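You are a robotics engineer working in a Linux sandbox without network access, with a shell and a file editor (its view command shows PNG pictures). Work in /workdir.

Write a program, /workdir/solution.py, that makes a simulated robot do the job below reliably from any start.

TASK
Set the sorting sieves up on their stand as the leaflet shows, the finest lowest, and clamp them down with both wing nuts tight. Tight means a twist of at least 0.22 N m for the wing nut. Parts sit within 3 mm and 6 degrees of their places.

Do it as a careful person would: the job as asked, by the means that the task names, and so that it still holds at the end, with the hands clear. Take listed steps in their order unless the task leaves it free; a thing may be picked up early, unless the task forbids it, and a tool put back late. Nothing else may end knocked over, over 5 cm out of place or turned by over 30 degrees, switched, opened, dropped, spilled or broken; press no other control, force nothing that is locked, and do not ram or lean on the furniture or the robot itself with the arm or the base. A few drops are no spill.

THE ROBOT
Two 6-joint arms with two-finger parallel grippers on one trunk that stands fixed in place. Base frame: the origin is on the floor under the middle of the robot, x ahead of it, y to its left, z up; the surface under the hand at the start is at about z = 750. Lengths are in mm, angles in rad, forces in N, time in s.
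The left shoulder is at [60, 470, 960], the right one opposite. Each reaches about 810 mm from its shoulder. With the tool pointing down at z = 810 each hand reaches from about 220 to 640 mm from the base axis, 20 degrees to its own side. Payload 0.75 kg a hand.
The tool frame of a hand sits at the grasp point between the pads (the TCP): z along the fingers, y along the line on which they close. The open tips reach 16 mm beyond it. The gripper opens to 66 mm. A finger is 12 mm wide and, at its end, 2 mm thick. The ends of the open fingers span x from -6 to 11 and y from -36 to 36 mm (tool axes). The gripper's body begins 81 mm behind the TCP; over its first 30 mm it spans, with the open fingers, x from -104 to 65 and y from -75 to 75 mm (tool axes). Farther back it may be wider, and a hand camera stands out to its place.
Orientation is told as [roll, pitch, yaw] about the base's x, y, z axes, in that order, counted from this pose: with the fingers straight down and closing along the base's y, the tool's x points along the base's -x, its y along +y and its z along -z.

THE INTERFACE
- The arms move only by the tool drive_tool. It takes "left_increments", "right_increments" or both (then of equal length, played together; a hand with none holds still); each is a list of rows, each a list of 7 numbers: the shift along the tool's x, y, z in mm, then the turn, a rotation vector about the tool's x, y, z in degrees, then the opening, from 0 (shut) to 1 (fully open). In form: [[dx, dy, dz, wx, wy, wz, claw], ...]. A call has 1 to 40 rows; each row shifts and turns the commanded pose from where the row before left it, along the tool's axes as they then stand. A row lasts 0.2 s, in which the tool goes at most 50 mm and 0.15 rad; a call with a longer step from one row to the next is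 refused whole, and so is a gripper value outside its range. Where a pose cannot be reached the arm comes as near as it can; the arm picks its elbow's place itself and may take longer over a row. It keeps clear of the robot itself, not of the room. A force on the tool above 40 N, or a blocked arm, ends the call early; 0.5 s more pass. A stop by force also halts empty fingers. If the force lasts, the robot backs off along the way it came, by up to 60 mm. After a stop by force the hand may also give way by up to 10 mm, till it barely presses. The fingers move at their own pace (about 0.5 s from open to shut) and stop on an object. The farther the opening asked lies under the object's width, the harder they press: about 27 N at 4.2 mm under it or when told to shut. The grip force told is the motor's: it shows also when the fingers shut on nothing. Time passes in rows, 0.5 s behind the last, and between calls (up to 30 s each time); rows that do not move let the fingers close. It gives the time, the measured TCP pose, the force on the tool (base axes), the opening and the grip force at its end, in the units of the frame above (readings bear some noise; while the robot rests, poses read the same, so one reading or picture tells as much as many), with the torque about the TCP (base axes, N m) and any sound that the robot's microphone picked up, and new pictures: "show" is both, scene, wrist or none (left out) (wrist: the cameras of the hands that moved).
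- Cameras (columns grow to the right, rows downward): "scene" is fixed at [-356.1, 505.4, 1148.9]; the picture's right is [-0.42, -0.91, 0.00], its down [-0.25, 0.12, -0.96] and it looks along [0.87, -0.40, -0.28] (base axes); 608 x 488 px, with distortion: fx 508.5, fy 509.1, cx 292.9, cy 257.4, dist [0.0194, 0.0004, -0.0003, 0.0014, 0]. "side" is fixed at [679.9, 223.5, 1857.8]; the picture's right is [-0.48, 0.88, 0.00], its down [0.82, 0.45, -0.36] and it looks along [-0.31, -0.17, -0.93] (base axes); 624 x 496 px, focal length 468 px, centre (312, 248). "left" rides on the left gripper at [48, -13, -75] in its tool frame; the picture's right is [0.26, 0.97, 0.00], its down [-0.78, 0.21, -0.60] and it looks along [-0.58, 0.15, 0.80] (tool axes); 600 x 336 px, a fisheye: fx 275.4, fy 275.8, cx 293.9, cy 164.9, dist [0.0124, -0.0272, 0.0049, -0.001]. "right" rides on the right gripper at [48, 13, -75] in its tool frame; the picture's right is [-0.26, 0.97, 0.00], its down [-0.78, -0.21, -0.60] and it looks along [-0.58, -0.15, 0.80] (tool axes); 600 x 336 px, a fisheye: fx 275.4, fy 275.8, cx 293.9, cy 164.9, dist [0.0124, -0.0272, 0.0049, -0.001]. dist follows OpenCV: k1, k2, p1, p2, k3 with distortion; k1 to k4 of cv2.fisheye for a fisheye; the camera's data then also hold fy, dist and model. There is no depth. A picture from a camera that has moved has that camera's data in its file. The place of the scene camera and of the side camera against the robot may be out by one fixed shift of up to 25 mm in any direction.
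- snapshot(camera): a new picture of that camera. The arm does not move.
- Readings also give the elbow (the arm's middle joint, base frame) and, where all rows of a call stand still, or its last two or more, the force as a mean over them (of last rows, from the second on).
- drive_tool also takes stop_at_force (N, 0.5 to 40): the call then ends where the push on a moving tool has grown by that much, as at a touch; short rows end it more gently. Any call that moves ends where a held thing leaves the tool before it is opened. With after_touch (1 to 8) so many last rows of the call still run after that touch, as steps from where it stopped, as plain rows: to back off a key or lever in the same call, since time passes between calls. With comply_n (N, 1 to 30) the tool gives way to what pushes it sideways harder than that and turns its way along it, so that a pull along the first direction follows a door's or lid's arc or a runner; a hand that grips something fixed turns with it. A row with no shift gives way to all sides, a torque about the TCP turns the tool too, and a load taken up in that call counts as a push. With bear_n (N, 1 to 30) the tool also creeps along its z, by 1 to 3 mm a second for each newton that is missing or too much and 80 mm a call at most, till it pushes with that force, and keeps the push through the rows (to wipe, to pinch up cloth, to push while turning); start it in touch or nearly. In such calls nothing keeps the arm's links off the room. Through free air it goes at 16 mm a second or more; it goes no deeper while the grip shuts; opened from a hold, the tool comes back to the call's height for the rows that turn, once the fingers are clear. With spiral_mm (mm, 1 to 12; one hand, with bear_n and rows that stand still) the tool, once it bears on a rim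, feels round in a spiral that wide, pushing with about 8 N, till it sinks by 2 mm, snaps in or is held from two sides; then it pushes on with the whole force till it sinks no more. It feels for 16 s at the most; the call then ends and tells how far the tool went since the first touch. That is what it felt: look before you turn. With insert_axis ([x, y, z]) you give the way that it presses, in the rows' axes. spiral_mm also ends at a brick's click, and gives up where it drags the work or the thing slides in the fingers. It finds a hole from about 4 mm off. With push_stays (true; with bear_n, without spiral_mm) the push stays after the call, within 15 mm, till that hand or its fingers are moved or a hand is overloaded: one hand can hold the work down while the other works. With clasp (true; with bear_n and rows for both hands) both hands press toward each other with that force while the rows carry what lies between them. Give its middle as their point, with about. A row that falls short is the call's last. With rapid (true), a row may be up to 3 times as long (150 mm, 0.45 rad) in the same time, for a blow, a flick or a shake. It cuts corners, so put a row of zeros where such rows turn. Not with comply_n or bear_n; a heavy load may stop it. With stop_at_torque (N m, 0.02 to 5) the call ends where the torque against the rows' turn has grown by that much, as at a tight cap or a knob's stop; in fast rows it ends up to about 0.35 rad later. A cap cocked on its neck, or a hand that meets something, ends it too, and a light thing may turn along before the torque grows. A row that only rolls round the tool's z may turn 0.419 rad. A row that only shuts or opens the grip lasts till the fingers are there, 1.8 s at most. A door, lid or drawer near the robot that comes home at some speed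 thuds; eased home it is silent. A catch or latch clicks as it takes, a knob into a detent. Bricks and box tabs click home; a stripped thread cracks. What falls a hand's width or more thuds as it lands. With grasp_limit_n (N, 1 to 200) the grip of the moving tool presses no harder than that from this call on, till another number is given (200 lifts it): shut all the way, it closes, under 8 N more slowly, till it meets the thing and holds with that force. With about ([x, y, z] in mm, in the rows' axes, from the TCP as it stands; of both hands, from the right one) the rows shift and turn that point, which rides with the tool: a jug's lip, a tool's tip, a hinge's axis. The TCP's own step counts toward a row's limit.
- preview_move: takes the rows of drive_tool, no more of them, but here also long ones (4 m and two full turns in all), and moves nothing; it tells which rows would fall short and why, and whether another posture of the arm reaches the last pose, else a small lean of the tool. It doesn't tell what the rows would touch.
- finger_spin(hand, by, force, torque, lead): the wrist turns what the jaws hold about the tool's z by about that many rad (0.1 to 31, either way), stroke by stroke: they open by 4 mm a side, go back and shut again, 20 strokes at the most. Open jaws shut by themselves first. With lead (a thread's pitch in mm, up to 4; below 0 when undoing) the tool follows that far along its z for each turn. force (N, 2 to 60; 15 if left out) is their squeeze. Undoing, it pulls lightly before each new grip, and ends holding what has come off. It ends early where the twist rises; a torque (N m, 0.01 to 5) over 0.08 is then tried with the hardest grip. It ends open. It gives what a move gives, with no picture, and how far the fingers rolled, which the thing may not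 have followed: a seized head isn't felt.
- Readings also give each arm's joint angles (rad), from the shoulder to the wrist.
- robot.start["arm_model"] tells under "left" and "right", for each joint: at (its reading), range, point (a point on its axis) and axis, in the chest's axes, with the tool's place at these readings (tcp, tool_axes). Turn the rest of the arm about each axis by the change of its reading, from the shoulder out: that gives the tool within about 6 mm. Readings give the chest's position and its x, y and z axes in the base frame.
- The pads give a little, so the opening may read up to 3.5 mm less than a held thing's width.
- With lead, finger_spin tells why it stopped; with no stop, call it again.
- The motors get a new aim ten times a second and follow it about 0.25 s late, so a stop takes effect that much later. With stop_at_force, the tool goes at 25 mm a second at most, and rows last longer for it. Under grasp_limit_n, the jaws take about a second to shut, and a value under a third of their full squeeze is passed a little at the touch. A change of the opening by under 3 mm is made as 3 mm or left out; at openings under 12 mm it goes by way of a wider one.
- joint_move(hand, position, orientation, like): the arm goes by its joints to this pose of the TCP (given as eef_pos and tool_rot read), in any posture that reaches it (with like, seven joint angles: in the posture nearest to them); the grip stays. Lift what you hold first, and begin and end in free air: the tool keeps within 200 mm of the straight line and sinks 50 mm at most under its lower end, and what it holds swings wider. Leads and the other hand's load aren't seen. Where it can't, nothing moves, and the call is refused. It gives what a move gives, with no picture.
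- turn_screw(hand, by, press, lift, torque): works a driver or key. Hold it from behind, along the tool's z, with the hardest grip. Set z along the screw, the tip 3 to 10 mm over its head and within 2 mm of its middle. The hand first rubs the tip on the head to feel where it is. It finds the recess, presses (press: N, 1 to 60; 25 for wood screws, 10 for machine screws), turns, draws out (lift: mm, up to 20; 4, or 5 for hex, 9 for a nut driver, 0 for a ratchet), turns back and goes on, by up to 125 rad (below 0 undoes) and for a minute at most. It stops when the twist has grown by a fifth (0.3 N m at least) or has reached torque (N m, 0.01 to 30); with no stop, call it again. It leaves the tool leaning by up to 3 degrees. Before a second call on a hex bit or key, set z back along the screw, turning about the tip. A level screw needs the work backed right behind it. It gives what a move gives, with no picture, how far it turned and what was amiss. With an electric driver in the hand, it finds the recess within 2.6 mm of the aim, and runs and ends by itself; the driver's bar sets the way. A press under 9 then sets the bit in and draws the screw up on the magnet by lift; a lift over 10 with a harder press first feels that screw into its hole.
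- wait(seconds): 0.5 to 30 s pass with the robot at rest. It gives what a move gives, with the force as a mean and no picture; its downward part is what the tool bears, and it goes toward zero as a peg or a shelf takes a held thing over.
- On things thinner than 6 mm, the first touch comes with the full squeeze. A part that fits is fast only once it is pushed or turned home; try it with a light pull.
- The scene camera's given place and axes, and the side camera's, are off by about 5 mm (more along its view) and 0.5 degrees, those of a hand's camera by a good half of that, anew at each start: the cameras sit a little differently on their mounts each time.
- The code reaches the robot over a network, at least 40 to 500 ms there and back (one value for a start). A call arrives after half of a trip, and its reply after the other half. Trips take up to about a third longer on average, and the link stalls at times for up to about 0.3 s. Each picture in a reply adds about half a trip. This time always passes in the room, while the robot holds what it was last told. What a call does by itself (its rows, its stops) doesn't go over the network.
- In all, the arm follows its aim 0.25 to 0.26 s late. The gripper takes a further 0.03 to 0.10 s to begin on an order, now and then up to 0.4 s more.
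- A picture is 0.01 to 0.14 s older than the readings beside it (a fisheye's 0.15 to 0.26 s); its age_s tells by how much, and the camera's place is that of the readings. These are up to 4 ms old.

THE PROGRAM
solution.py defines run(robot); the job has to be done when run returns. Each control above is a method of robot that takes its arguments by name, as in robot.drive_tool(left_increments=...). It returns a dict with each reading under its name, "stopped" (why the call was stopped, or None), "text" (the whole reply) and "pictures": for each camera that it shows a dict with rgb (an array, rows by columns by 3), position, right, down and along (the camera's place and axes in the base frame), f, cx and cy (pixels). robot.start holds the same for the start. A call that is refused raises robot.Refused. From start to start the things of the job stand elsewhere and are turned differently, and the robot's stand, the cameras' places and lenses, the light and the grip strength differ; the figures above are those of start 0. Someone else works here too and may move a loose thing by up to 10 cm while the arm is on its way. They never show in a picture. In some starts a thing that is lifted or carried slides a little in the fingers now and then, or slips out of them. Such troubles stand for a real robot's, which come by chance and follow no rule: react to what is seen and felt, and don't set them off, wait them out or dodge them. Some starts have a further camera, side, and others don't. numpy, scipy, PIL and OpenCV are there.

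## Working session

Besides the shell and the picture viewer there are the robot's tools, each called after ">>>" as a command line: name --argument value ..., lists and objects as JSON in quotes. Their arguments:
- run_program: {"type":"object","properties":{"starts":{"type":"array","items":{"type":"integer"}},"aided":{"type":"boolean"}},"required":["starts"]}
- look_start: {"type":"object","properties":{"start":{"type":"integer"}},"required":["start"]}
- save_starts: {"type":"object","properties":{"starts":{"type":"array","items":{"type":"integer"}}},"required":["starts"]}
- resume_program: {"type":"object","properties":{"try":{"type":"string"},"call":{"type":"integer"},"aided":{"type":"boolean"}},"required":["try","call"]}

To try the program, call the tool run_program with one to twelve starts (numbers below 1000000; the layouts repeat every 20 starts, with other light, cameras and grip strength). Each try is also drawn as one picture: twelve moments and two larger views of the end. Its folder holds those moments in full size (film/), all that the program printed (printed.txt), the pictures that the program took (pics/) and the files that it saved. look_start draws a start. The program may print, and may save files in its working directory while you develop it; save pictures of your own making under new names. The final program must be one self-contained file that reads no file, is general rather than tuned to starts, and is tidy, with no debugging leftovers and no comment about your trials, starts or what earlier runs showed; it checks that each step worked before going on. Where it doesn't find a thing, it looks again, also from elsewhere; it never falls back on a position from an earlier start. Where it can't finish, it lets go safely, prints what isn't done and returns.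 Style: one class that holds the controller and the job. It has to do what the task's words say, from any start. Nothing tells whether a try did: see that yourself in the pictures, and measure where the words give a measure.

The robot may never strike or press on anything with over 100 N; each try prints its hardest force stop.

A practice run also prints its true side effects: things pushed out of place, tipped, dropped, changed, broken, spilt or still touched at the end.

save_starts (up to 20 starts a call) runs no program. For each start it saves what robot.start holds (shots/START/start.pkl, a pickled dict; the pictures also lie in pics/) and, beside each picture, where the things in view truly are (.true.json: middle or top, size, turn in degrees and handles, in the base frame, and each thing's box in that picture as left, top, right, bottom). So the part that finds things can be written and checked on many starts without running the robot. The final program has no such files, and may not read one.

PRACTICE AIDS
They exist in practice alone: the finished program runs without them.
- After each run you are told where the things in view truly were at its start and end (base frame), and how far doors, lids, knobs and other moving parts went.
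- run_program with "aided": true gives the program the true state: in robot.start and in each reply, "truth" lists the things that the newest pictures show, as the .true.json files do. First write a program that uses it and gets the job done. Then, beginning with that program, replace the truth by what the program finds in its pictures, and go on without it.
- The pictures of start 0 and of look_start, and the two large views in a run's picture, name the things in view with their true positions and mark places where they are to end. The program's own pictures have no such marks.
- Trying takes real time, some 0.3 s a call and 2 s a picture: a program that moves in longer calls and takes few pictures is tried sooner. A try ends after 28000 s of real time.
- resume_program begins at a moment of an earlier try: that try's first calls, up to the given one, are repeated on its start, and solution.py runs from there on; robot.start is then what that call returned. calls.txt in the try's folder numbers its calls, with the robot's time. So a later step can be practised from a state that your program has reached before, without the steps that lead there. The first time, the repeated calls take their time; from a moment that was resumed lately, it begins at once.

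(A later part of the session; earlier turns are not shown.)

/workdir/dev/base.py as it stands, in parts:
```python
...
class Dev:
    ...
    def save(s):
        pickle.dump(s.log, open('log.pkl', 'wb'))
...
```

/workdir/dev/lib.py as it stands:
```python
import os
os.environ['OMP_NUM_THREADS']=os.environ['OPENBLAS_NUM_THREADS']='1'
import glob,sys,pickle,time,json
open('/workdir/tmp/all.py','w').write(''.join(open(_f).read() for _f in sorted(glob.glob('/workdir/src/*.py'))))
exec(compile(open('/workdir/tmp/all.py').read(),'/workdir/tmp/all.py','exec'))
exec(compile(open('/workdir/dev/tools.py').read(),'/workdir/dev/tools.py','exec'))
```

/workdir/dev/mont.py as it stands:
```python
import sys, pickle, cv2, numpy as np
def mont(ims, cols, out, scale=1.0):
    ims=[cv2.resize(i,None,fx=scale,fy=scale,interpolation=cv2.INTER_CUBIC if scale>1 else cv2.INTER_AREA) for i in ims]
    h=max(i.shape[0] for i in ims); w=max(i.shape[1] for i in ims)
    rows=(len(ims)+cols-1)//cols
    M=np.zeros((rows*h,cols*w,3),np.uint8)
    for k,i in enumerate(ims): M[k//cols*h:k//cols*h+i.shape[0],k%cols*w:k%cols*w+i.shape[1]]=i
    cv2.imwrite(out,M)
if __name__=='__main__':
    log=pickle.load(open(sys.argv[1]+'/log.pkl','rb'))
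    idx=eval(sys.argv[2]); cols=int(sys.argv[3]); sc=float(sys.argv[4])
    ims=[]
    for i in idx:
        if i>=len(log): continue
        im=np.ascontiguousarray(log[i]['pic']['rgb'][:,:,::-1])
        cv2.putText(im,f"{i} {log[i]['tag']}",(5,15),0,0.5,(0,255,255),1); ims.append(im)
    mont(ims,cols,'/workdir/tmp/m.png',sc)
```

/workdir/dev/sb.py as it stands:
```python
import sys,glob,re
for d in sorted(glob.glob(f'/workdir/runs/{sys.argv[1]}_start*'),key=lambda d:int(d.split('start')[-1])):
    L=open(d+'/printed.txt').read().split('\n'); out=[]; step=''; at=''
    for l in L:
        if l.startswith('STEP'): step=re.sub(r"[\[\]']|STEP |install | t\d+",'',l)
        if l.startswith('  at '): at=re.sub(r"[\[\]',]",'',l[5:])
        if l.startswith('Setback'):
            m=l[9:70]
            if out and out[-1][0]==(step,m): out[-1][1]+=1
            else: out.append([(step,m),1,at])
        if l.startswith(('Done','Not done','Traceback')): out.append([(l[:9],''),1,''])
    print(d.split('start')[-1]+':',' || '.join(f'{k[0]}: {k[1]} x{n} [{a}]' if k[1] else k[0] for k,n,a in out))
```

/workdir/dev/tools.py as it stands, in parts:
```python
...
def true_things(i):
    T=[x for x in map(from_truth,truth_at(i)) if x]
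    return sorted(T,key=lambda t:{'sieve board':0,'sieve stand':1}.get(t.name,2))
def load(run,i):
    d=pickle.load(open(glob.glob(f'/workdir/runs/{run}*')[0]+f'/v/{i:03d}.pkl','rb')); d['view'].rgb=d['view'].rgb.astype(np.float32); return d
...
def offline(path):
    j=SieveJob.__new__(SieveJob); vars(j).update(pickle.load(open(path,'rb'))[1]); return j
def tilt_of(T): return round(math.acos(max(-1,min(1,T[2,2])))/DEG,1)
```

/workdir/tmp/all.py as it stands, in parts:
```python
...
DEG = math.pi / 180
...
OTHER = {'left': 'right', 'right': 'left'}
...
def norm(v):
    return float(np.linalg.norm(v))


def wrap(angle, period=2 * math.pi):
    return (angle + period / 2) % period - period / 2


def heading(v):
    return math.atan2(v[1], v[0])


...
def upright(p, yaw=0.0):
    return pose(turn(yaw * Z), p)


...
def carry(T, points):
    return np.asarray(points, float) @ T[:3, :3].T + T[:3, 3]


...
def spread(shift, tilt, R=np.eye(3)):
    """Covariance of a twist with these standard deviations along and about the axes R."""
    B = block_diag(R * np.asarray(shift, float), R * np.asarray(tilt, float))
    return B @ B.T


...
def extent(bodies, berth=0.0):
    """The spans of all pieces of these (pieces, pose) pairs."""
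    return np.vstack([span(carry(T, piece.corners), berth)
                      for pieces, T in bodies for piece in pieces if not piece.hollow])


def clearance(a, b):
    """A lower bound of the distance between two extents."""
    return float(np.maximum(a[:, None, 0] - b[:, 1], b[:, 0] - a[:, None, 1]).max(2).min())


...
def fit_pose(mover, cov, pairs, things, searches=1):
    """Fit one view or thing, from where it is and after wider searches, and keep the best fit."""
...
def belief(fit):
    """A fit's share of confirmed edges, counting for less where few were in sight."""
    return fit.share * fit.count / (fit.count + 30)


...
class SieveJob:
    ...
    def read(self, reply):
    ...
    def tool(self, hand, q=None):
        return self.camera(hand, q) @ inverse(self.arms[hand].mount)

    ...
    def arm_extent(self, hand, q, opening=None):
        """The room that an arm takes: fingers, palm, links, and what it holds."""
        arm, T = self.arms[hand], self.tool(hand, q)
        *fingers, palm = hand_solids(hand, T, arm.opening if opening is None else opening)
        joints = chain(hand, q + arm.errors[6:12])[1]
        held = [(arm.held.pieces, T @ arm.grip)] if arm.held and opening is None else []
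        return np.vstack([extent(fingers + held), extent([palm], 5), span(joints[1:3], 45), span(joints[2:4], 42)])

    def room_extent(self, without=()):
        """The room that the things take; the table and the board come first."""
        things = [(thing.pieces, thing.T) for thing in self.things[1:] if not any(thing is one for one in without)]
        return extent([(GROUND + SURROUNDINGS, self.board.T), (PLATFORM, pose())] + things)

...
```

```bash
cd /workdir; cat dev/harness.py; cat dev/tools.py; cat src/b_solids.py | sed -n 70,117p
```

```text
class Counted:
    def __init__(s, robot, n=0):
        s._r=robot; s.n=n; s.start=robot.start; s.Refused=robot.Refused; s.truth=robot.start.get('truth'); s.last=robot.start
    def __getattr__(s, k):
        f=getattr(s._r,k)
        def g(**kw):
            s.n+=1; r=f(**kw); s.last=r
            if r.get('truth'): s.truth=r['truth']
            for key in r:
                if 'sound' in key or 'heard' in key: print('   SOUND',key,r[key])
            return r
        return g
class DevMixin:
    nview=0
    def keep(s, view, tag=''):
        s.nview+=1; import os; os.makedirs('v',exist_ok=True)
        v=Record(**vars(view)); v.rgb=np.clip(view.rgb,0,255).astype(np.uint8)
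        pickle.dump(dict(view=v,things=s.things,arms=s.arms,truth=s.robot.truth,tools={h:s.tool(h) for h in HANDS},tag=tag,call=s.robot.n),open(f'v/{s.nview:03d}.pkl','wb'))
    def look(s, hand, *a, **k):
        T0=s.camera(hand); v=super().look(hand,*a,**k); s.keep(v,sys._getframe(1).f_code.co_name)
        print(f'   look#{s.nview} c{s.robot.n} t{s.reply["t"]:.0f} {hand} {sys._getframe(1).f_code.co_name} {v.fit.share:.2f}/{v.fit.count}',(gap(T0,v.T)*MM).round(1))
        return v
    def follow(s, hand, path, *a, **k):
        arm=s.arms[hand]; q0,aim0,t0=arm.q,joints_at(hand,arm.aim),s.reply['t']; r=super().follow(hand,path,*a,**k)
        pickle.dump(dict(hand=hand,q0=q0,aim0=aim0,path=np.array(path),q=arm.q,aim=joints_at(hand,arm.aim),stopped=r,who=sys._getframe(1).f_code.co_name,learn=k.get('learn',True),force=arm.force,moment=arm.moment,t=s.reply['t'],t0=t0,held=arm.held and arm.held.name,call=s.robot.n),open('follow.pkl','ab'))
        return r
    def checkpoint(s, name):
        d={k:v for k,v in vars(s).items() if k!='robot'}; pickle.dump((s.robot.n,d),open(f'ck_{name}.pkl','wb')); print('CHECKPOINT',name,s.robot.n)
    def restore(s, path):
        s.robot.n,d=pickle.load(open(path,'rb')); vars(s).update(d)
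    def near_true(s,p): return sorted(s.true(p.name),key=lambda t:norm(t[0]-p.T[:3,3]))[:1]
    def refit(s, thing, *a, **k):
        T0=thing.T; f=super().refit(thing,*a,**k); print('  refit',sys._getframe(1).f_code.co_name,(gap(T0,thing.T)*MM).round(1),f'{f.share:.2f}/{f.count}',thing.T[:3,3].round(1),tilt_of(thing.T),s.near_true(thing)); return f
    def confirm(s, hand, part, doubt):
        T0=part.T; super().confirm(hand,part,doubt); print('  confirm',(gap(T0,part.T)*MM).round(1),'%.2f/%d'%agreement([(s.arms[hand].view,part)],s.things),s.near_true(part))
    def steer(s, hand, grip, T, heights, **k):
        r=super().steer(hand,grip,T,heights,**k); print('  steer',round(heights[-1],1),(gap(T,s.tool(hand)@grip)*MM).round(1),s.arms[hand].force.round()); return r
    def fingers(s, hand, *a, **k):
        super().fingers(hand,*a,**k); print('  fingers',a,s.arms[hand].opening,s.reply[hand+'_grasp_force'])
    def pick(s, part, move):
        print('PICK',part.name,move.hand,'eff %.2f'%move.effort,'lean',180-tilt_of(move.start@move.grasp),180-tilt_of(move.goal@move.grasp),'to',move.goal[:3,3].round(),tilt_of(move.goal)); super().pick(part,move); print('  picked',s.near_true(part))
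    def find_nut(s, nut, *a):
        f=super().find_nut(nut,*a); print('  NUT %.2f/%d'%agreement([(v,nut) for v in a[1]],s.things),carry(nut.T,NUT_MIDDLE).round(1),round(heading(nut.T[:3,0])/DEG),nut.T[2,:3],s.near_true(nut)); return f
    def true(s, name):
        return [([round(c) for c in t['centre']],round(t['yaw']),t['tilt'],[round(c) for c in t['foot_top_z']]) for t in s.robot.truth or [] if name in t['name']]
    def tell(s, hand, tag=''):
        a=s.arms[hand]; print(tag,f't{s.reply["t"]:.0f}','tip',carry(s.tool(hand),FINGERTIP),'F',a.force.round(1),'M',a.moment,'w',a.opening,s.reply[hand+'_grasp_force'],'e',((a.q-joints_at(hand,a.aim))*1e3).round(),s.reply['stopped'] or '')
class DevJob(DevMixin, SieveJob): pass
import pickle, time, sys, copy, json, glob, traceback
sys.path.insert(0,'/workdir/dev')
from mont import mont
np.set_printoptions(precision=2, suppress=True, linewidth=200)
cv2.setNumThreads(1)
MM=np.array([1,1,1,1e3,1e3,1e3])
def overlay(view, shown, things, s=2, crop=None):
    im=cv2.resize(np.ascontiguousarray(np.clip(view.rgb,0,255).astype(np.uint8)[:,:,::-1]),None,fx=s,fy=s,interpolation=cv2.INTER_CUBIC)
    for e in all_edges([(view,t) for t in shown],things):
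        off,tr=nearest_edge(scan(e,4),1.2)
        for (u,v),o,t in zip(e.pixels,off,tr):
            cv2.circle(im,(int(((u+.5)*s-.5)*16),int(((v+.5)*s-.5)*16)),16,(0,255,0) if abs(o)<1.2 and t>.2 else (0,0,255),-1,cv2.LINE_AA,4)
    if crop is not None:
        p,r=crop; u,v=project(view,np.asarray(p,float)); im=cv2.getRectSubPix(im,(int(2*r*s),int(2*r*s)),(float(u*s),float(v*s)))
    return im
def from_truth(t):
    n=t['name']; c=np.array(t['centre']); low=t['foot_top_z'][0]; yaw=t['yaw']*DEG
    paints={'catch pan':'grey','fine sieve':'green','medium sieve':'yellow','coarse sieve':'blue'}
    if n in paints: p,a=sieve(paints[n]),0
    elif n=='sieve lid': p,a=LID,0
    elif n=='clamp yoke': p,a=YOKE,yaw+90*DEG
    elif n=='wing nut': p,a=NUT,yaw
    elif n=='sieve board': p,a,low=BOARD,yaw+90*DEG,759
    elif n=='sieve stand': p,a=STAND,yaw+90*DEG
    else: return None
    return Record(name=n,pieces=p,T=pose(turn(a*Z),(c[0],c[1],low)),truth=t)
def truth_at(i):
    out=[]
    for f in glob.glob(f'/workdir/shots/{i%20}/pics/*.true.json'):
        for t in json.load(open(f))['things']:
            t=dict(t); t.pop('box',None)
            if t not in out: out.append(t)
    return out
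def true_things(i):
    T=[x for x in map(from_truth,truth_at(i)) if x]
    return sorted(T,key=lambda t:{'sieve board':0,'sieve stand':1}.get(t.name,2))
def load(run,i):
    d=pickle.load(open(glob.glob(f'/workdir/runs/{run}*')[0]+f'/v/{i:03d}.pkl','rb')); d['view'].rgb=d['view'].rgb.astype(np.float32); return d
def elevation(v,p,half=(46,-12,48),s=6):
    """picture resampled on the upright plane through p facing the eye"""
    u=unit(np.cross(Z,v.T[:3,3]-p)); a=np.arange(-half[0],half[0],1/s); b=np.arange(half[2],half[1],-1/s)
    P=p+a[None,:,None]*u+b[:,None,None]*Z; px=project(v,P).astype(np.float32)
    return np.ascontiguousarray(np.clip(cv2.remap(v.rgb,px[...,0],px[...,1],cv2.INTER_CUBIC),0,255).astype(np.uint8)[:,:,::-1])
def follows(run):
    L=[]; f=open(glob.glob(f'/workdir/runs/{run}*')[0]+'/follow.pkl','rb')
    while True:
        try: L.append(Record(**pickle.load(f)))
        except EOFError: return L
def offline(path):
    j=SieveJob.__new__(SieveJob); vars(j).update(pickle.load(open(path,'rb'))[1]); return j
def tilt_of(T): return round(math.acos(max(-1,min(1,T[2,2])))/DEG,1)
    if piece.radius and not piece.hollow and norm((eye - piece.ends[0])[:2]) > piece.radius * 1.02:
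        to_eye = eye - piece.ends[0]
        half = math.acos(piece.radius / norm(to_eye[:2]))
        axis = stroke(*piece.ends, min(4.0, norm(piece.ends[1] - piece.ends[0]) / 5))
        for side in (compass(heading(to_eye) + half), compass(heading(to_eye) - half)):
            points = np.vstack([points, axis + piece.radius * side])
            out = np.vstack([out, np.tile(side, (len(axis), 1))])
            outline = np.r_[outline, np.ones(len(axis), bool)]
    return points, out, outline


def hides(piece, T, eye, points, grown=0.0):
    """Which points the piece, at T and grown by so much, hides from the eye."""
    back = inverse(T)
    start = piece.planes[:, :3] @ carry(back, eye) + piece.planes[:, 3] - grown
    end = carry(back, points) @ piece.planes[:, :3].T + piece.planes[:, 3] - grown
    crossing = start / np.where(np.abs(start - end) < 1e-9, 1e-9, start - end)
    enter = np.where(start > 0, np.where(end < 0, crossing, 2.0), 0.0).max(1)
    leave = np.where((start <= 0) & (end > 0), crossing, 1.0).min(1)
    return enter < leave


def half_sphere(step):
    rings = [(up, 4 * max(1, round(math.pi / 2 / step * math.cos(up)))) for up in np.arange(0, 1.56, step)]
    return np.array([Z] + [math.cos(up) * compass(2 * math.pi * k / count) + math.sin(up) * Z
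                           for up, count in rings for k in range(count)])


WAYS = half_sphere(7.5 * DEG)


def span(points, berth=0.0):
    """From where to where the points, with this berth round them, reach along each of WAYS."""
    along = points @ WAYS.T
    return np.array([[along.min(0) - berth, along.max(0) + berth]], np.float32)


def extent(bodies, berth=0.0):
    """The spans of all pieces of these (pieces, pose) pairs."""
    return np.vstack([span(carry(T, piece.corners), berth)
                      for pieces, T in bodies for piece in pieces if not piece.hollow])


def clearance(a, b):
    """A lower bound of the distance between two extents."""
    return float(np.maximum(a[:, None, 0] - b[:, 1], b[:, 0] - a[:, None, 1]).max(2).min())
```

```bash
cd /workdir; python3 dev/sb.py 033 2>&1 | cut -c1-170 | head -90; cat dev/strokes.py
```

```text
40: coarse sieve: the coarse sieve is no longer where it was. x1 [install <genexpr> advance pick pick confirm confirm c114 t198] || clamp yoke: the clamp yoke does not go
41: catch pan: no way to take the catch pan. x6 [install <genexpr> advance relay_move c26 t48] || Not done,
42: Done: the
43: screw wing nut, False: the wing nut is not to be seen on its rod. x1 [screw run_down enter leave see_wings see_wings c456 t890] || screw wing nut, False: the left arm
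44: fine sieve: the fine sieve is no longer where it was. x1 [install <genexpr> advance pick pick confirm confirm c57 t120] || clamp yoke: the left arm was stopped: stopp
45: wing nut: the wing nut is no longer where it was. x1 [install <genexpr> advance pick pick confirm confirm c311 t661] || screw wing nut, True: the wing nut does not co
46: coarse sieve: the coarse sieve is no longer where it was. x2 [install <genexpr> advance pick pick confirm confirm c113 t239] || wing nut: the right arm was stopped: s
47: screw wing nut, False: the fingers do not get down beside the wing nut. x1 [screw run_down enter c576 t1192] || screw wing nut, False: the wing nut is not to be seen 
48: fine sieve: the left arm does not reach that far. x1 [install <genexpr> advance insert glide follow follow c67 t133] || wing nut: the right arm was stopped: stopped i
49: medium sieve: the medium sieve is no longer where it was. x1 [install <genexpr> advance pick pick confirm confirm c86 t187] || screw wing nut, False: the fingers do n
50: Done: the
51: Done: the
import sys,re
for s in eval(sys.argv[2]):
    print('==',s); out=[]; cur=''; R=[]
    for l in open(f'/workdir/runs/{sys.argv[1]}_start{s}/printed.txt'):
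        f=re.findall(r'-?\d+\.?\d*',l)
        if l.startswith('TURN'): out.append('\n'+l.strip()+':')
        if l.startswith('  pins 14'): cur='(%s %s %s)'%tuple('%.0f'%float(x) for x in f[1:4]); R=[]
        if l.startswith('  roll'): R.append((f[2][1:] if f[2][0]=='0' else f[2])+('!' if 'STOP' in l else ''))
        if l.startswith('  WINGS'):
            err=(float(f[5])-float(f[9])+90)%180-90 if len(f)>14 else 0
            out.append((f"{cur}{'/'.join(R)}>{f[1]}={f[2]}" if R else f"x{cur}"+(f">{f[1]}" if abs(float(f[1]))>5 else ''))+(f' ERR{err:.0f}' if abs(err)>6 else '')); cur=''; R=[]
    print(' '.join(out))
```

```bash
cd /workdir; for s in 40 44 46 48; do echo == $s; grep -n -B9 -A1 "was stopped" runs/033_start$s/printed.txt | cut -c1-175 | head -13; done; python3 - <<'E'
exec(open('/workdir/dev/lib.py').read())
for i in range(20):
    T=true_things(i); st=T[1].T[:3,3]
    print(i,st[:2],round(heading(T[1].T[:3,0])/DEG),[(t.name.split()[0][:3]+t.name.split()[1][:1],*(t.T[:2,3]-st[:2]).round().astype(int).tolist()) for t in T[2:] if abs(t.T[1,3]-st[1])<135])
E
```

```text
== 40
270-   look#114 c299 t548 right confirm 0.64/155 [ 0.5  0.2  1.1 -0.2 -0.9  1.3]
271-  confirm [ 0.4  0.1  0.2 -2.2 -0.3 -0.9] 0.95/108 [([362, -21, 764], -90, 0, [759, 769])]
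272-   look#115 c301 t550 right confirm 0.65/108 [ 0.1 -0.  -0.1  0.2 -0.1  0.2]
273-  confirm [-0.1 -0.   0.2 -1.8  0.9  1.7] 0.99/92 [([362, -21, 764], -90, 0, [759, 769])]
274-  steer 0 [ 0.4  0.9  1.2 24.4 -2.   8.9] [ 0. -0.  3.]
275-  fingers (0,) 31.2 33.0
276-  picked [([359, -25, 788], -91, 2, [781, 795])]
277-  at ['install', '<genexpr>', 'advance', 'insert', 'travel', 'follow', 'follow', 'play', 'play'] c309 t560
278-CHECKPOINT 309_fail 309
279:Setback: the right arm was stopped: stopped in row 8 (right hand): the held thing left the tool; the commanded pose is now the measured one.
280-STOCK #116-125 c329 t602 0.97/151 0.94/160 0.76/750 0.77/735 0.78/707 0.81/696 0.98/167 0.97/174 0.77/790 0.75/737 board [427.3 -19. ] [([425, -20, 754], -90, 0, [750, 759
== 44
173-   look#79 c191 t386 left confirm 0.65/147 [-0.5 -0.2 -0.1  0.6 -0.3 -0.2]
174-  confirm [-0.2  0.2 -0.1 -0.3 -0.   1.1] 1.00/100 [([460, 30, 764], -90, 0, [759, 769])]
175-   look#80 c193 t388 left confirm 0.55/98 [ 0.2  0.1  0.  -0.3 -0.2 -0.2]
176-  confirm [-0.   0.  -0.  -0.6  0.3  0.4] 1.00/96 [([460, 30, 764], -90, 0, [759, 769])]
177-  steer 0 [-0.6  0.2 -0.3 -6.8  0.8 32.1] [-3.  1.  4.]
178-  fingers (0,) 31.2 32.6
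179-  picked [([458, 30, 794], -91, 1, [788, 800])]
180-  at ['install', '<genexpr>', 'advance', 'insert', 'travel', 'follow', 'follow', 'play', 'play'] c200 t399
181-CHECKPOINT 200_fail 200
182:Setback: the left arm was stopped: stopped in row 5 (left hand): the held thing left the tool; the commanded pose is now the measured one.
183-STOCK #81-90 c220 t446 0.81/362 0.82/379 0.83/704 0.78/694 0.78/692 0.84/676 0.89/327 0.91/275 0.77/885 0.78/886 board [526.4  30.5] [([525, 30, 754], -90, 0, [750, 759])]
== 46
273-   look#142 c340 t814 right confirm 0.79/79 [-0.   0.2  0.1  0.5 -0.5  0.3]
274-  confirm [ -0.3   0.3   0.   44.8 -20.8   1.1] 0.77/112 [([381, -320, 766], -114, 90, [754, 779])]
275-   look#143 c342 t817 right confirm 0.76/59 [ 0.   0.  -0.1  0.  -0.1  0.3]
276-  confirm [-0.3  0.6 -0.   4.3 -3.1 16.8] 0.81/116 [([381, -320, 766], -114, 90, [754, 779])]
277-  steer 0 [ -0.3  -0.8   1.1 -11.9 -12.2 -21.5] [-3. -3.  8.]
278-  fingers (0,) 34.2 8.4
279-  picked [([381, -321, 797], -113, 89, [784, 810])]
280-  at ['install', '<genexpr>', 'advance', 'set_down', 'set_down', 'travel', 'follow', 'follow', 'play', 'play'] c349 t831
281-CHECKPOINT 349_fail 349
282:Setback: the right arm was stopped: stopped in row 14 (right hand): the held thing left the tool; the commanded pose is now the measured one.
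283-STOCK #144-153 c369 t885 0.83/364 0.76/354 0.79/780 0.74/790 0.80/728 0.78/657 0.91/308 0.84/336 0.77/953 0.75/956 board [474.6 -72.2] [([475, -70, 754], -90, 0, [750, 759
== 48
219-   look#104 c259 t479 right confirm 0.84/62 [-0.4 -0.2  0.3  0.4 -0.3  1.7]
220-  confirm [   0.9    4.6   -0.  -192.7   63.1  151.7] 0.58/112 [([515, -277, 766], -81, 90, [754, 779])]
221-   look#105 c261 t481 right confirm 0.99/26 [ 0.1 -0.1 -0.1 -0.2 -0.1 -0.2]
222-  confirm [ -0.1   1.9  -0.2  77.9 -13.9 139.8] 0.68/114 [([515, -277, 766], -81, 90, [754, 779])]
223-  steer 0 [  1.    1.6   4.4  -4.7  -7.1 -69.6] [-4. -2.  9.]
224-  fingers (0,) 34.6 9.1
225-  picked [([512, -279, 792], -80, 89, [780, 805])]
226-  at ['install', '<genexpr>', 'advance', 'set_down', 'set_down', 'travel', 'follow', 'follow', 'play', 'play'] c269 t494
227-CHECKPOINT 269_fail 269
228:Setback: the right arm was stopped: stopped in row 18 (right hand): the held thing left the tool; the commanded pose is now the measured one.
229-STOCK #106-115 c290 t543 0.91/198 0.95/165 0.80/834 0.79/841 0.82/750 0.83/735 0.88/290 0.90/296 0.76/820 0.79/872 board [522.  -22.7] [([525, -20, 754], -90, 0, [750, 759
--
474-   look#198 c558 t1008 left see_wings 0.76/300 [-0.   0.  -0.2  0.3  1.3  0.4]
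0 [475. -20.] 0 [('clay', -115, 0), ('winn', 0, -118)]
1 [575.  80.] 0 [('clay', -111, 44)]
2 [475. -20.] 0 [('clay', -134, 1)]
3 [525.  30.] 0 [('clay', -115, 0), ('winn', -74, -131), ('winn', -161, 6)]
4 [575.  30.] 0 [('fins', -128, 130), ('clay', -115, 0), ('winn', -77, -122)]
5 [475. -70.] 0 [('clay', -115, 0)]
6 [525. -70.] 0 [('clay', -115, 0)]
7 [525. -70.] 0 [('clay', -157, 33), ('winn', -82, -10)]
8 [575. -20.] 0 [('clay', -115, 0)]
9 [475. -20.] 0 [('clay', -115, 0)]
10 [525.  30.] 0 [('clay', -115, 0)]
11 [475. -20.] 0 [('clay', -115, 0), ('winn', -19, 123)]
12 [475. -20.] 0 [('clay', -115, 0)]
13 [ 425. -120.] 0 [('clay', -115, 0)]
14 [575.  30.] 0 [('fins', -135, 130), ('clay', -133, 5), ('winn', 11, 126)]
15 [475. -20.] 0 [('clay', -137, -47), ('winn', -23, -118)]
16 [ 575. -120.] 0 [('coas', -141, 128), ('clay', -147, -24)]
17 [475. -70.] 0 [('clay', -115, 0), ('winn', 23, -126)]
18 [475. -20.] 0 [('clay', -136, 11)]
19 [475. -20.] 0 [('clay', -115, 0)]
```

```bash
cd /workdir; python3 - <<'E'
import re
for s in range(40,52):
    out=[];first=False
    for l in open(f'/workdir/runs/033_start{s}/printed.txt'):
        if l.startswith('PICK'): name=l.split()[2][:2] if l.split()[2]!='sieve' else l.split()[1][:2]; first=True
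        if 'refit measure' in l:
            f=[float(x) for x in re.findall(r'-?\d+\.?\d*',l)]
            d=sum(x*x for x in f[:3])**.5; a=sum(x*x for x in f[3:6])**.5
            if first or d>3: out.append(f"{name}{'' if first else '*'}:{d:.0f}/{a:.0f}")
            first=False
    print(s,' '.join(out))
E
```

```text
40 pa:3/60 fi:1/12 me:1/5 co:4/69 li:1/40 yo:2/15 yo*:5/161
41 
42 pa:1/15 fi:2/122 me:2/47 co:1/22 li:1/25 yo:1/19 nu:1/25 nu:2/46 nu:1/186 nu:1/48 nu:1/42
43 pa:1/8 fi:2/34 me:1/5 co:1/4 li:1/1 yo:1/10 nu:1/78 nu:2/45 nu:0/61 nu:1/27
44 pa:2/4 fi:2/31 me:5/140 co:4/54 li:1/11 yo:0/12 nu:1/17 nu:3/30
45 pa:6/30 fi:4/23 me:1/10 co:3/16 li:2/12 yo:1/15 nu:2/72 nu:2/82 nu:1/53 nu:0/19
46 pa:2/15 fi:3/133 me:1/12 co:6/87 li:2/11 yo:0/12 nu:1/47 nu:1/45 nu:1/19 nu:2/34
47 pa:2/54 fi:3/32 me:1/4 co:1/44 li:2/5 yo:0/6 nu:1/36 nu:1/66 nu:2/33 nu:1/58 nu:1/31
48 pa:5/77 fi:6/162 fi:3/44 me:1/8 co:0/17 li:1/7 yo:1/12 nu:1/30 nu:2/63 nu:1/63
49 pa:2/46 fi:2/44 me:1/4 co:3/56 li:2/39 yo:1/7 nu:1/13 nu:3/73 nu:1/34 nu:1/42
50 pa:2/58 fi:5/19 me:3/60 co:1/9 li:1/5 yo:0/13 nu:1/64 nu:2/36 nu:1/62 nu:1/45 nu:2/47
51 pa:2/47 fi:1/38 me:1/4 co:2/41 li:1/9 yo:0/14 nu:1/52 nu:2/22 nu:2/131 nu:0/30
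```

```bash
cd /workdir; cat > tmp/a.py <<'E'
exec(open('/workdir/dev/lib.py').read())
for s,c in ((40,309),(44,200),(46,349),(48,269)):
    j=offline(f'/workdir/runs/033_start{s}/ck_{c}_fail.pkl')
    for h,a in j.arms.items():
        if a.held:
            T=j.tool(h)@a.grip
            print(s,h,a.held.name,'at stop',T[:3,3].round(),tilt_of(T),'clear',round(clearance(extent([(a.held.pieces,T)]),j.room_extent([a.held])),1),round(clearance(extent([(a.held.pieces,T)]),j.arm_extent(OTHER[h],j.arms[OTHER[h]].q)),1),'stand',j.stand.T[:2,3].round(),'open',a.opening)
E
python3 tmp/a.py; sed -n '305,309p' runs/033_start40/calls.txt | cut -c1-400; ls runs/033_start40 | grep -v ck_
```

```text
40 right clamp yoke at stop [423. -77. 929.] 0.2 clear 35.3 68.6 stand [479. -20.] open 0.0
44 left clamp yoke at stop [492.  59. 877.] 0.8 clear 29.8 92.2 stand [577.  31.] open 0.0
46 right wing nut at stop [ 412. -266.  793.] 51.5 clear 30.4 405.9 stand [526. -72.] open 0.0
48 right wing nut at stop [ 483. -216.  788.] 12.0 clear 30.7 421.1 stand [573. -23.] open 0.0
305 554.2 s drive_tool
306 555.6 s drive_tool
307 558.3 s drive_tool
308 559.2 s joint_move
309 560.0 s joint_move
calls.txt
film
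film.png
follow.pkl
pics
printed.txt
solution.py
v
```

```bash
cd /workdir; cat > tmp/collect_w.py <<'E'
exec(open('/workdir/dev/lib.py').read())
import re
out=[]
for s in (42,43,45,46,47,48,49,50,51):
    for l in open(f'/workdir/runs/033_start{s}/printed.txt'):
        m=re.match(r'\s+look#(\d+) .* see_wings',l)
        if m:
            d=load(f'033_start{s}',int(m.group(1))); v=d['view']
            tool=d['tools'][v.hand]
            nut=min([t for t in d['things'] if t.kind=='nut'],key=lambda n:norm(n.T[:3,3]-tool[:3,3]))
            tr=[t for t in d['truth'] if t['name']=='wing nut']
            if not tr: continue
            t=min(tr,key=lambda t:norm(np.array(t['centre'])-nut.T[:3,3]))
            v.rgb=v.rgb.astype(np.uint8)
            out.append(dict(s=s,i=int(m.group(1)),view=v,things=d['things'],nut=nut,t=t,tool=tool,truth=d['truth']))
print(len(out)); pickle.dump(out,open('/workdir/tmp/wings.pkl','wb'))
E
python3 tmp/collect_w.py; ls -la tmp/wings.pkl; python3 dev/strokes.py 033 "[45,49]" | cut -c1-900
```

```text
512
-rw-r--r-- 1 agent agent 530118800 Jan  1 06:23 tmp/wings.pkl
== 45

TURN -1 right lean 6.0: x (1 0 13).15>150=0.42 (0 2 15).10>92=0.67 (1 1 15).13>146=1.08 (1 1 14).13>155=1.51 (-0 1 13).13>146=1.92 (-1 1 14).16>89=2.16 (1 0 14).14>152=2.59 (2 0 14).10>149=3.00 (-0 1 15).12>151=3.42 (-0 2 15).12>91=3.67 (-0 1 13).13>149=4.09 (2 0 15).13>152=4.51 (1 -1 13).13>149=4.92 (0 -1 13).17>91=5.17 (1 -0 15).18>147=5.58 (1 -0 14).16>100=5.86 
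TURN 1 right lean 17.0: x (0 -1 12).12>152=0.42 (-0 0 13).11>93=0.68 (1 -1 13).17>151=1.10 (-0 -1 13).14>155=1.53 (-1 -1 11).14>150=1.95 (-0 -1 9).11>152=2.37 (-0 -1 12).16>110=2.67 (1 1 16).18>150=3.09 x(1 1 18) (0 0 14).16>158=3.53 (1 1 15).13>146=3.93 (0 1 16).16>157=4.37 (0 1 16).11>112=4.68 (0 0 14).12>153=5.11 (-0 -0 13).16>151=5.53 (1 1 16).09>117=5.85 (-0 -0 15).14/.12/.13/.16/.16/-0.06>22=5.91 (-1 -0 10).19/.21/.15/.20/.14/.19/.20/.19/.07!>37=6.01 (-1 -2 9).20/.22/.05!>5=6.03 (-1 -1 9).29/.03!/-0.08>11=6.06 (-0 -0 12).25/.40/.41/.44/.41/.28/.07!>20=6.12 (1 -0 13).33/.01!>0=6.12 (1 -0 13).20/.35/.11!>1=6.12 (-1 -1 10).27/.23/.05!>0=6.12 (1 0 13).23/-0.00!>-0=6.12 (0 1 15).15/.19/-0.04!>1=6.12 
TURN 1 right lean 16.0: x (1 0 13).33/.52/.62/.40/.65/.69/.15!>23=6.18 
TURN -1 right lean 6.0: x (0 -0 14).09/.09/.26/.10/.07/.10/.32/.37/.33/.43/.43/.52/.51/-0.08>61=6.03 
TURN 1 right lean 16.0: x (2 -0 16).25/.52/.82/1.02/.06!>9=6.20
== 49

TURN -1 right lean 6.0: x x(2 1 16) x(1 1 20) (0 -1 14).12>154=0.43 (0 -0 13).13>145=0.83 x(3 1 16) x(3 2 18) x(2 1 18) x(2 2 19) x(0 1 17) x(2 1 21) 
TURN -1 right lean 6.0: x x(1 2 18) (1 1 14).15>151=1.25 (-1 -0 13).14>119=1.58 (2 0 16).13>144=1.98 (1 -0 14).12>156=2.41 x(4 2 23) x(2 1 20) (2 1 17).14>142=2.81 x(3 2 21) x(2 1 21) x(1 1 17) x(1 -0 18) x(2 1 18) x(2 2 11) 
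TURN -1 right lean 6.0: x x(2 1 16) (1 1 15).12>99=3.08 x(2 1 19) (1 0 16).11>144=3.48 (2 0 16).13>155=3.91 (1 0 14).15>145=4.31 (0 -0 15).12>93=4.57 (-0 -1 13).15>136=4.95 (0 -1 13).08>149=5.36 x(1 1 18) (0 1 15).13>153=5.79 x(2 1 20) x(2 1 20) x(-0 0 18) x(1 1 19) x(2 2 21) x(2 2 20) 
TURN -1 right lean 6.0: x (1 0 14).05>18=5.84 
TURN 1 left lean 10.0: x (0 -0 12).11>158=0.43 (0 0 15).17>142=0.83 (0 1 12).09>160=1.27 (2 0 13).13>142=1.67 (0 1 13).09>108=1.97 (0 -0 14).12>150=2.39 x(2 -2 17) (0 0 15).08>153=2.81 (-0 0 14).13>148=3.22 (-1 1 13).13>100=3.50 (-0 1 12).09>145=3.90 (1 -0 13).14>159=4.34 (1 -0 14).10>142=4.74 (-1 2 13).17>95=5.00 (-0 1 14).11>143=5.40 (0 1 11).15>159=5.84 (2 -0 17).07/.09/.10/-0.05>5=5.86 (1 -0 16).07/.15/.14/.15/.13/.13/.12/.13/.12/.13/.19/.19/.21/.20/.23/.06!/-0.11>84=6.09 x(1 -0 17) (0 1 16).10/.25/.08!/-0.12>5=6.10 (1 0 14).33/.33/.39/.47/.49/.54/.55/.03!>34=6.20 
TURN -1 right lean 6.0: x (2 -0 14).21/.18/.07!/-0.07>9=5.86 (1 -0 13).07/.24/.19/.18/.17/.27/.26/.22/.28/.31/.25/.34/.25/.32/.35/.34/.33/.43/.46/.45/.44/.09!>116=6.19 ERR-7 
TURN -1 right lean 6.0: 
TURN -1 right lean 6.0: 
TURN -1 right lean 6.0: (-1 -2 12).38/.04!>0=6.19 
TURN -1 right lean 6.0: (1 1 14).30/.36/.40/.51/.52/.55/.02!>14=6.23 ERR7 
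TURN -1 right lean 6.0: (0 0 15).05/.10/.35/.58/.64/-0.02!>-157=5.79 ERR-7
```

```bash
cd /workdir; n=$(grep -n "total 5.91" runs/033_start45/printed.txt | head -1 | cut -d: -f1); sed -n "$((n-12)),$((n+100))p" runs/033_start45/printed.txt | grep -E "roll |pins 14|WINGS" | cut -c1-90 | sed 's/  */ /g' | paste -sd'|' | sed 's/| pins/\npins/g; s/| roll//g' | cut -c1-620
```

```text
 WINGS rolled 168 went 117 total 5.85 0.75/109 yaw 51 [([475, -11, 913], 51, 0, [904, 923
pins 14 [-0.3 -0. 14.9] [-0. -0. 3.] 0.75 0.75 M 0.14 w 18.6 g 1.1 [-0.8 -1.6 12.8] [50] 0.85 0.86 M 0.12 w 18.6 g 0.7 [-1.4 -2.1 12.8] [45] 0.95 0.96 M 0.13 w 18.6 g 1.3 [-2.2 -2.6 12.5] [39] 1.05 1.05 M 0.16 w 18.6 g 1.4 [-2.9 -2.8 12.3] [36] 1.15 1.15 M 0.16 w 18.6 g 1.4 [-3.8 -3.1 12.2] [30] 0.65 0.66 M -0.06 w 18.2 g 0.1 [-4.8 -2.2 12.3] [30]| WINGS rolled 74 went 22 total 5.91 0.79/111 yaw 29 [([475, -11, 913], 30, 0, [904, 923])
pins 14 [-1.3 -0.3 10.3] [-7. -8. -1.] 1.16 1.16 M 0.19 w 18.2 g 0.5 [-1.7 -0.9 8.6] [27] 1.26 1.26 M 0.21 w 18.6 g 1.4 [-2.2 -0.9 8.7] [22] 1.36 1.36 M 0.15 w 18.9 g 2.3 [-2.8 -0.9 8.8] [18] 1.46 1.46 M 0.20 w 19.5 g 3.9 [-3.5 -0.9 8.8] [14] 1.56 1.56 M 0.14 w 19.5 g 4.2 [-3.8 -0.5 8.9] [9] 1.66 1.66 M 0.19 w 19.8 g 4.9 [-4.2 -0.3 9.3] [4] 1.76 1.76 M 0.20 w 19.8 g 5.1 [-4.4 0.1 9.5] [-1] 1.86 1.86 M 0.19 w 19.8 g 8.3 [-4.6 0.6 10. ] [-7] 1.36 1.45 M 0.07 w 17.3 g 0.1 [-3.9 0.3 10.2] STOP [-7]| WINGS rolled 91 went 37 total 6.01 0.74/91 yaw -8 [([475, -11, 913], -7, 0, [904, 923])]
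pins 14 [-1.2 -1.8 9.2] [-11. -12. -2.] -1.27 -1.27 M 0.20 w 19.8 g 4.0 [-3.5 1.5 9.1] [-9] -1.17 -1.16 M 0.22 w 19.8 g 8.7 [-4.3 2.1 9.4] [-13] -1.66 -1.56 M 0.05 w 19.2 g 0.0 [-1.3 -0.4 8.8] STOP [-13]| WINGS rolled 57 went 5 total 6.03 0.76/95 yaw 167 [([475, -11, 913], -13, 0, [904, 922])
pins 14 [-0.8 -0.9 9.3] [-4. -4. -1.] -1.23 -1.23 M 0.29 w 19.8 g 5.3 [-1.1 0.8 9.4] [-19] -1.13 -1.13 M 0.03 w 17.9 g 2.6 [-3. 1.4 9.1] STOP [-25] -1.63 -1.62 M -0.08 w 17.3 g 0.7 [-3.1 0.4 8.1] [-25]| WINGS rolled 57 went 11 total 6.06 0.72/97 yaw 156 [([475, -11, 913], -25, 0, [904, 922]
pins 14 [-0.1 -0.5 12.1] [-4. -4. 1.] -1.12 -1.13 M 0.25 w 19.5 g 3.5 [-0.9 -0.1 10.8] [-25] -1.02 -1.03 M 0.40 w 20.2 g 5.8 [-1.2 0.2 10.9] [-28] -0.92 -0.93 M 0.41 w 20.8 g 7.0 [-1.4 0.2 11.2] [-33] -0.82 -0.83 M 0.44 w 21.1 g 7.8 [-1.7 0.6 11.6] [-38] -0.72 -0.73 M 0.41 w 21.1 g 7.7 [-1.9 0.9 12.2] [-43] -0.62 -0.62 M 0.28 w 19.5 g 8.4 [-4.5 2.9 12.3] [-43] -1.12 -0.96 M 0.07 w 18.2 g 0.8 [-4. 0.9 11.8] STOP [-43]| WINGS rolled 80 went 20 total 6.12 0.58/86 yaw 136 [([475, -11, 913], -43, 0, [904, 922]
pins 14 [ 0.6 -0.2 13.1] [-2. -2. 1.] -0.52 -0.52 M 0.33 w 20.8 g 13.6 [-3. 4.8 11.5] [-43] -1.02 -0.87 M 0.01 w 18.6 g 0.0 [-1.4 1.6 9.5] STOP [-44]| WINGS rolled 51 went 0 total 6.12 0.65/94 yaw 136 [([475, -11, 913], -44, 0, [904, 922])
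pins 14 [ 0.6 -0.4 13.3] [-2. -1. 2.] -0.67 -0.67 M 0.20 w 18.9 g 5.0 [-2.1 3.2 11.4] [-44] -0.57 -0.58 M 0.35 w 20.2 g 8.1 [-2.7 3.8 11.7] [-44] -1.08 -0.96 M 0.11 w 18.2 g 0.1 [-1.2 1.3 9.4] STOP [-44]| WINGS rolled 56 went 1 total 6.12 0.60/93 yaw 135 [([475, -11, 913], -44, 0, [904, 922])
pins 14 [-0.8 -0.9 10.3] [-7. -8. -1.] -0.58 -0.59 M 0.27 w 19.8 g 4.8 [-2.7 3.5 11. ] [-44] -0.48 -0.48 M 0.23 w 20.5 g 10.6 [-3.2 5. 11.6] [-44] -0.98 -0.83 M 0.05 w 17.3 g 0.3 [-3.2 4.5 11.8] STOP [-44]| WINGS rolled 57 went 0 total 6.12 0.57/90 yaw 135 [([475, -11, 913], -44, 0, [904, 922])
pins 14 [ 0.9 0. 13.2] [-0. -1. 2.] -0.52 -0.52 M 0.23 w 20.2 g 5.9 [-2.6 3.8 11.2] [-44] -1.02 -0.91 M -0.00 w 17.3 g 0.0 [-2.2 1.8 11.3] STOP [-44]| WINGS rolled 51 went -0 total 6.12 0.64/91 yaw 135 [([475, -11, 913], -44, 0, [904, 922]
pins 14 [ 0.2 0.7 14.6] [2. 2. 3.] -0.61 -0.61 M 0.15 w 18.9 g 2.8 [-2.7 2.6 11.3] [-44] -0.51 -0.51 M 0.19 w 19.5 g 4.0 [-3. 3.4 11.8] [-44] -1.01 -0.87 M -0.04 w 18.2 g 0.1 [-2.8 -0.1 11. ] STOP [-44]| WINGS rolled 57 went 1 total 6.12 0.63/90 yaw 135 [([475, -11, 913], -44, 0, [904, 922])
```

```bash
cd /workdir; grep -h -o "stopped in row [0-9]* (.*" runs/03*/printed.txt | sed 's/row [0-9]*/row/; s/[0-9.-]\+/N/g; s/left hand\|right hand/H/' | cut -c1-200 | sort | uniq -c | sort -rn | head; cat > tmp/t_w.py <<'E'
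exec(open('/workdir/dev/lib.py').read())
D=pickle.load(open('/workdir/tmp/wings.pkl','rb'))[int(sys.argv[1])::2]
res=[]
for d in D:
    v=d['view']; v.rgb=v.rgb.astype(np.float32); nut=d['nut']; things=d['things']; stand=things[1]
    p=carry(stand.T,(0,nut.side*58,nut.height-nut.turned/math.tau))
    row=[d['s'],d['i'],d['t']['foot_top_z'][0]-p[2],d['t']['tilt'],v.fit.share]
    for sd in ((0.4,0.4,0.4),(1.0,1.0,1.0)):
        fits=[]
        for yaw in np.arange(0,180,12)*DEG:
            nut.T=upright(p,yaw); fits.append(fit_pose(nut,spread(sd,(0.005,0.005,0.15)),[(v,nut)],things,0))
        b=max(fits,key=belief); y=heading(b.T[:3,0])
        far=max(belief(f) for f in fits if abs(wrap(heading(f.T[:3,0])-y,math.pi))>25*DEG)
        row+=[wrap(y-d['t']['yaw']*DEG,math.pi)/DEG,belief(b),far,norm(b.T[:3,3]-p)]
    res.append(row); v.rgb=None
np.save(f'/workdir/tmp/w{sys.argv[1]}.npy',np.array(res))
E
time (python3 tmp/t_w.py 0 & python3 tmp/t_w.py 1; wait); python3 - <<'E'
import numpy as np
np.set_printoptions(precision=2,suppress=True,linewidth=200)
R=np.vstack([np.load(f'/workdir/tmp/w{k}.npy') for k in (0,1)]); R=R[np.lexsort((R[:,1],R[:,0]))]
for c in (5,9): print(np.percentile(abs(R[:,c]),[50,90,99]),np.percentile(R[:,c+1],[1,10,50]),np.percentile(R[:,c+1]-R[:,c+2],[1,10,50]))
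print(R[(abs(R[:,5])>11)|(abs(R[:,9])>11)|(R[:,6]<.37)][:40])
E
```

```text
     40 stopped in row (H): the held thing left the tool; the commanded pose is now the measured one
      7 stopped in row (H): the force on the tool passed its limit at N N (the readings are from after the stop); the commanded pose is now the measured oneN
      5 stopped in row (H): the held thing left the tool; the commanded pose is now the measured oneN
      1 stopped in row (H): the torque grew by the amount asked; the commanded pose is now the measured one
[ 0.43  2.16 17.59] [0.29 0.46 0.6 ] [0.02 0.14 0.23]
[ 0.4   1.19 26.76] [0.35 0.53 0.61] [0.01 0.14 0.23]
[[ 43.   155.     0.54   0.     0.07  19.79   0.26   0.24   0.29  19.48   0.3    0.28   0.59]
 [ 47.   148.    -0.41   0.     0.82  -7.04   0.48   0.44   0.16 -19.53   0.5    0.47   1.4 ]
 [ 47.   162.    -0.7    0.     0.83 -40.99   0.39   0.39   0.32   0.24   0.57   0.45   1.39]
 [ 47.   186.    -0.26   0.     0.56 -64.64   0.29   0.26   0.33  29.34   0.35   0.33   1.81]
 [ 47.   200.    -0.26   0.     0.73 -18.04   0.36   0.31   1.03  -6.39   0.44   0.43   0.94]
 [ 47.   203.     0.25   0.     0.64  -3.22   0.3    0.2    0.64   0.07   0.67   0.43   2.62]
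 [ 47.   217.    -0.75   0.     0.64  -6.28   0.37   0.25   0.41  -2.59   0.36   0.23   0.54]
 [ 47.   220.    -0.47   0.     0.58  -6.78   0.36   0.24   0.5   -6.32   0.38   0.27   0.96]
 [ 47.   221.    -0.18   0.     0.58  -6.35   0.34   0.21   0.49  16.2    0.36   0.36   2.41]
 [ 47.   234.    -0.18   0.     0.63  -6.57   0.3    0.23   0.66  66.6    0.38   0.38   2.38]
 [ 47.   247.    -0.18   0.     0.63  -6.59   0.31   0.22   0.49  29.18   0.4    0.37   2.38]
 [ 47.   261.    -0.18   0.     0.63  -3.11   0.31   0.23   0.55  -3.     0.32   0.26   0.68]
 [ 47.   278.    -0.98   0.     0.58   8.83   0.27   0.23   0.21  13.15   0.42   0.33   2.51]
 [ 48.   303.     0.25   0.     0.7   22.59   0.4    0.4    0.92  24.69   0.43   0.4    1.18]
 [ 48.   305.    -0.24   0.     0.7   27.01   0.4    0.4    1.22  27.02   0.42   0.41   1.52]
 [ 48.   307.    -0.74   0.     0.68   4.48   0.36   0.18   0.72   3.16   0.42   0.37   1.21]
 [ 48.   313.    -1.44   0.     0.58  -3.4    0.34   0.25   0.22  -3.44   0.34   0.26   0.26]
 [ 48.   335.    -1.2    0.     0.66 -13.07   0.3    0.23   0.16   0.05   0.55   0.28   2.28]
 [ 48.   349.    -2.45   0.     0.7   -6.16   0.29   0.26   0.49  -0.11   0.51   0.26   1.83]
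 [ 48.   363.    -2.42   0.     0.77   3.47   0.34   0.34   0.5    3.65   0.35   0.33   0.71]
 [ 48.   377.    -2.54   0.     0.67 -13.95   0.34   0.3    0.38  -2.08   0.49   0.29   2.03]
 [ 48.   390.    -2.54   0.     0.74  11.1    0.29   0.26   0.1   -5.86   0.32   0.27   0.94]
 [ 49.   258.     0.09   0.     0.67   2.59   0.35   0.23   0.49  -0.29   0.57   0.35   2.02]
 [ 49.   259.     0.11   0.     0.6   -6.59   0.37   0.2    0.72  -6.87   0.37   0.32   0.91]
 [ 49.   260.     0.44   0.     0.61  -6.11   0.31   0.21   0.73  -8.82   0.4    0.33   1.73]
 [ 49.   273.     0.44   0.     0.59  -5.83   0.32   0.19   0.77  37.84   0.36   0.35   2.29]
 [ 49.   286.     0.44   0.     0.59   7.61   0.28   0.19   0.34  39.16   0.35   0.28   2.28]
 [ 49.   299.     0.44   0.     0.62  -6.     0.36   0.23   0.75  -8.66   0.42   0.33   1.49]
 [ 49.   300.     0.44   0.     0.59  -7.17   0.34   0.22   0.56  18.53   0.41   0.36   2.2 ]
 [ 49.   313.     0.44   0.     0.62   7.03   0.37   0.23   0.28   7.     0.37   0.22   0.33]
 [ 49.   314.     0.48   0.     0.59  11.9    0.34   0.17   0.31  19.73   0.4    0.4    1.62]
 [ 49.   328.     0.04   0.     0.61  -7.67   0.33   0.26   0.12  -0.07   0.57   0.38   1.7 ]]
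real	3m29.101s
user	6m49.940s
sys	0m1.180s
```

```bash
cd /workdir; cat dev/multi.py; python3 dev/multi.py 033 "[(49,259),(49,273),(47,221),(48,363)]" 2 1.5
```

```text
# multi.py RUN "[(start,idx),..]" cols scale [radius] [raw] : crop about the viewing hand's nearest loose thing
exec(open('/workdir/dev/lib.py').read())
ims=[]; sc=float(sys.argv[4])
for s,i in eval(sys.argv[2]):
    d=load(f'{sys.argv[1]}_start{s}',i); v=d['view']; crop=None
    if len(sys.argv)>5 and sys.argv[5]!='raw':
        t=min(d['things'][2:],key=lambda t:norm(t.T[:3,3]-d['tools'][v.hand][:3,3])); crop=(carry(t.T,[0,0,8]),int(sys.argv[5]))
    im=overlay(v,[] if 'raw' in sys.argv else [t for t in d['things'] if t.kind!='spot'],d['things'],sc,crop); cv2.putText(im,f"{s} {i} {v.hand} {d['tag']}",(5,15),0,0.5,(0,255,255),1); ims.append(im)
mont(ims,int(sys.argv[3]),'/workdir/tmp/m.png')
```

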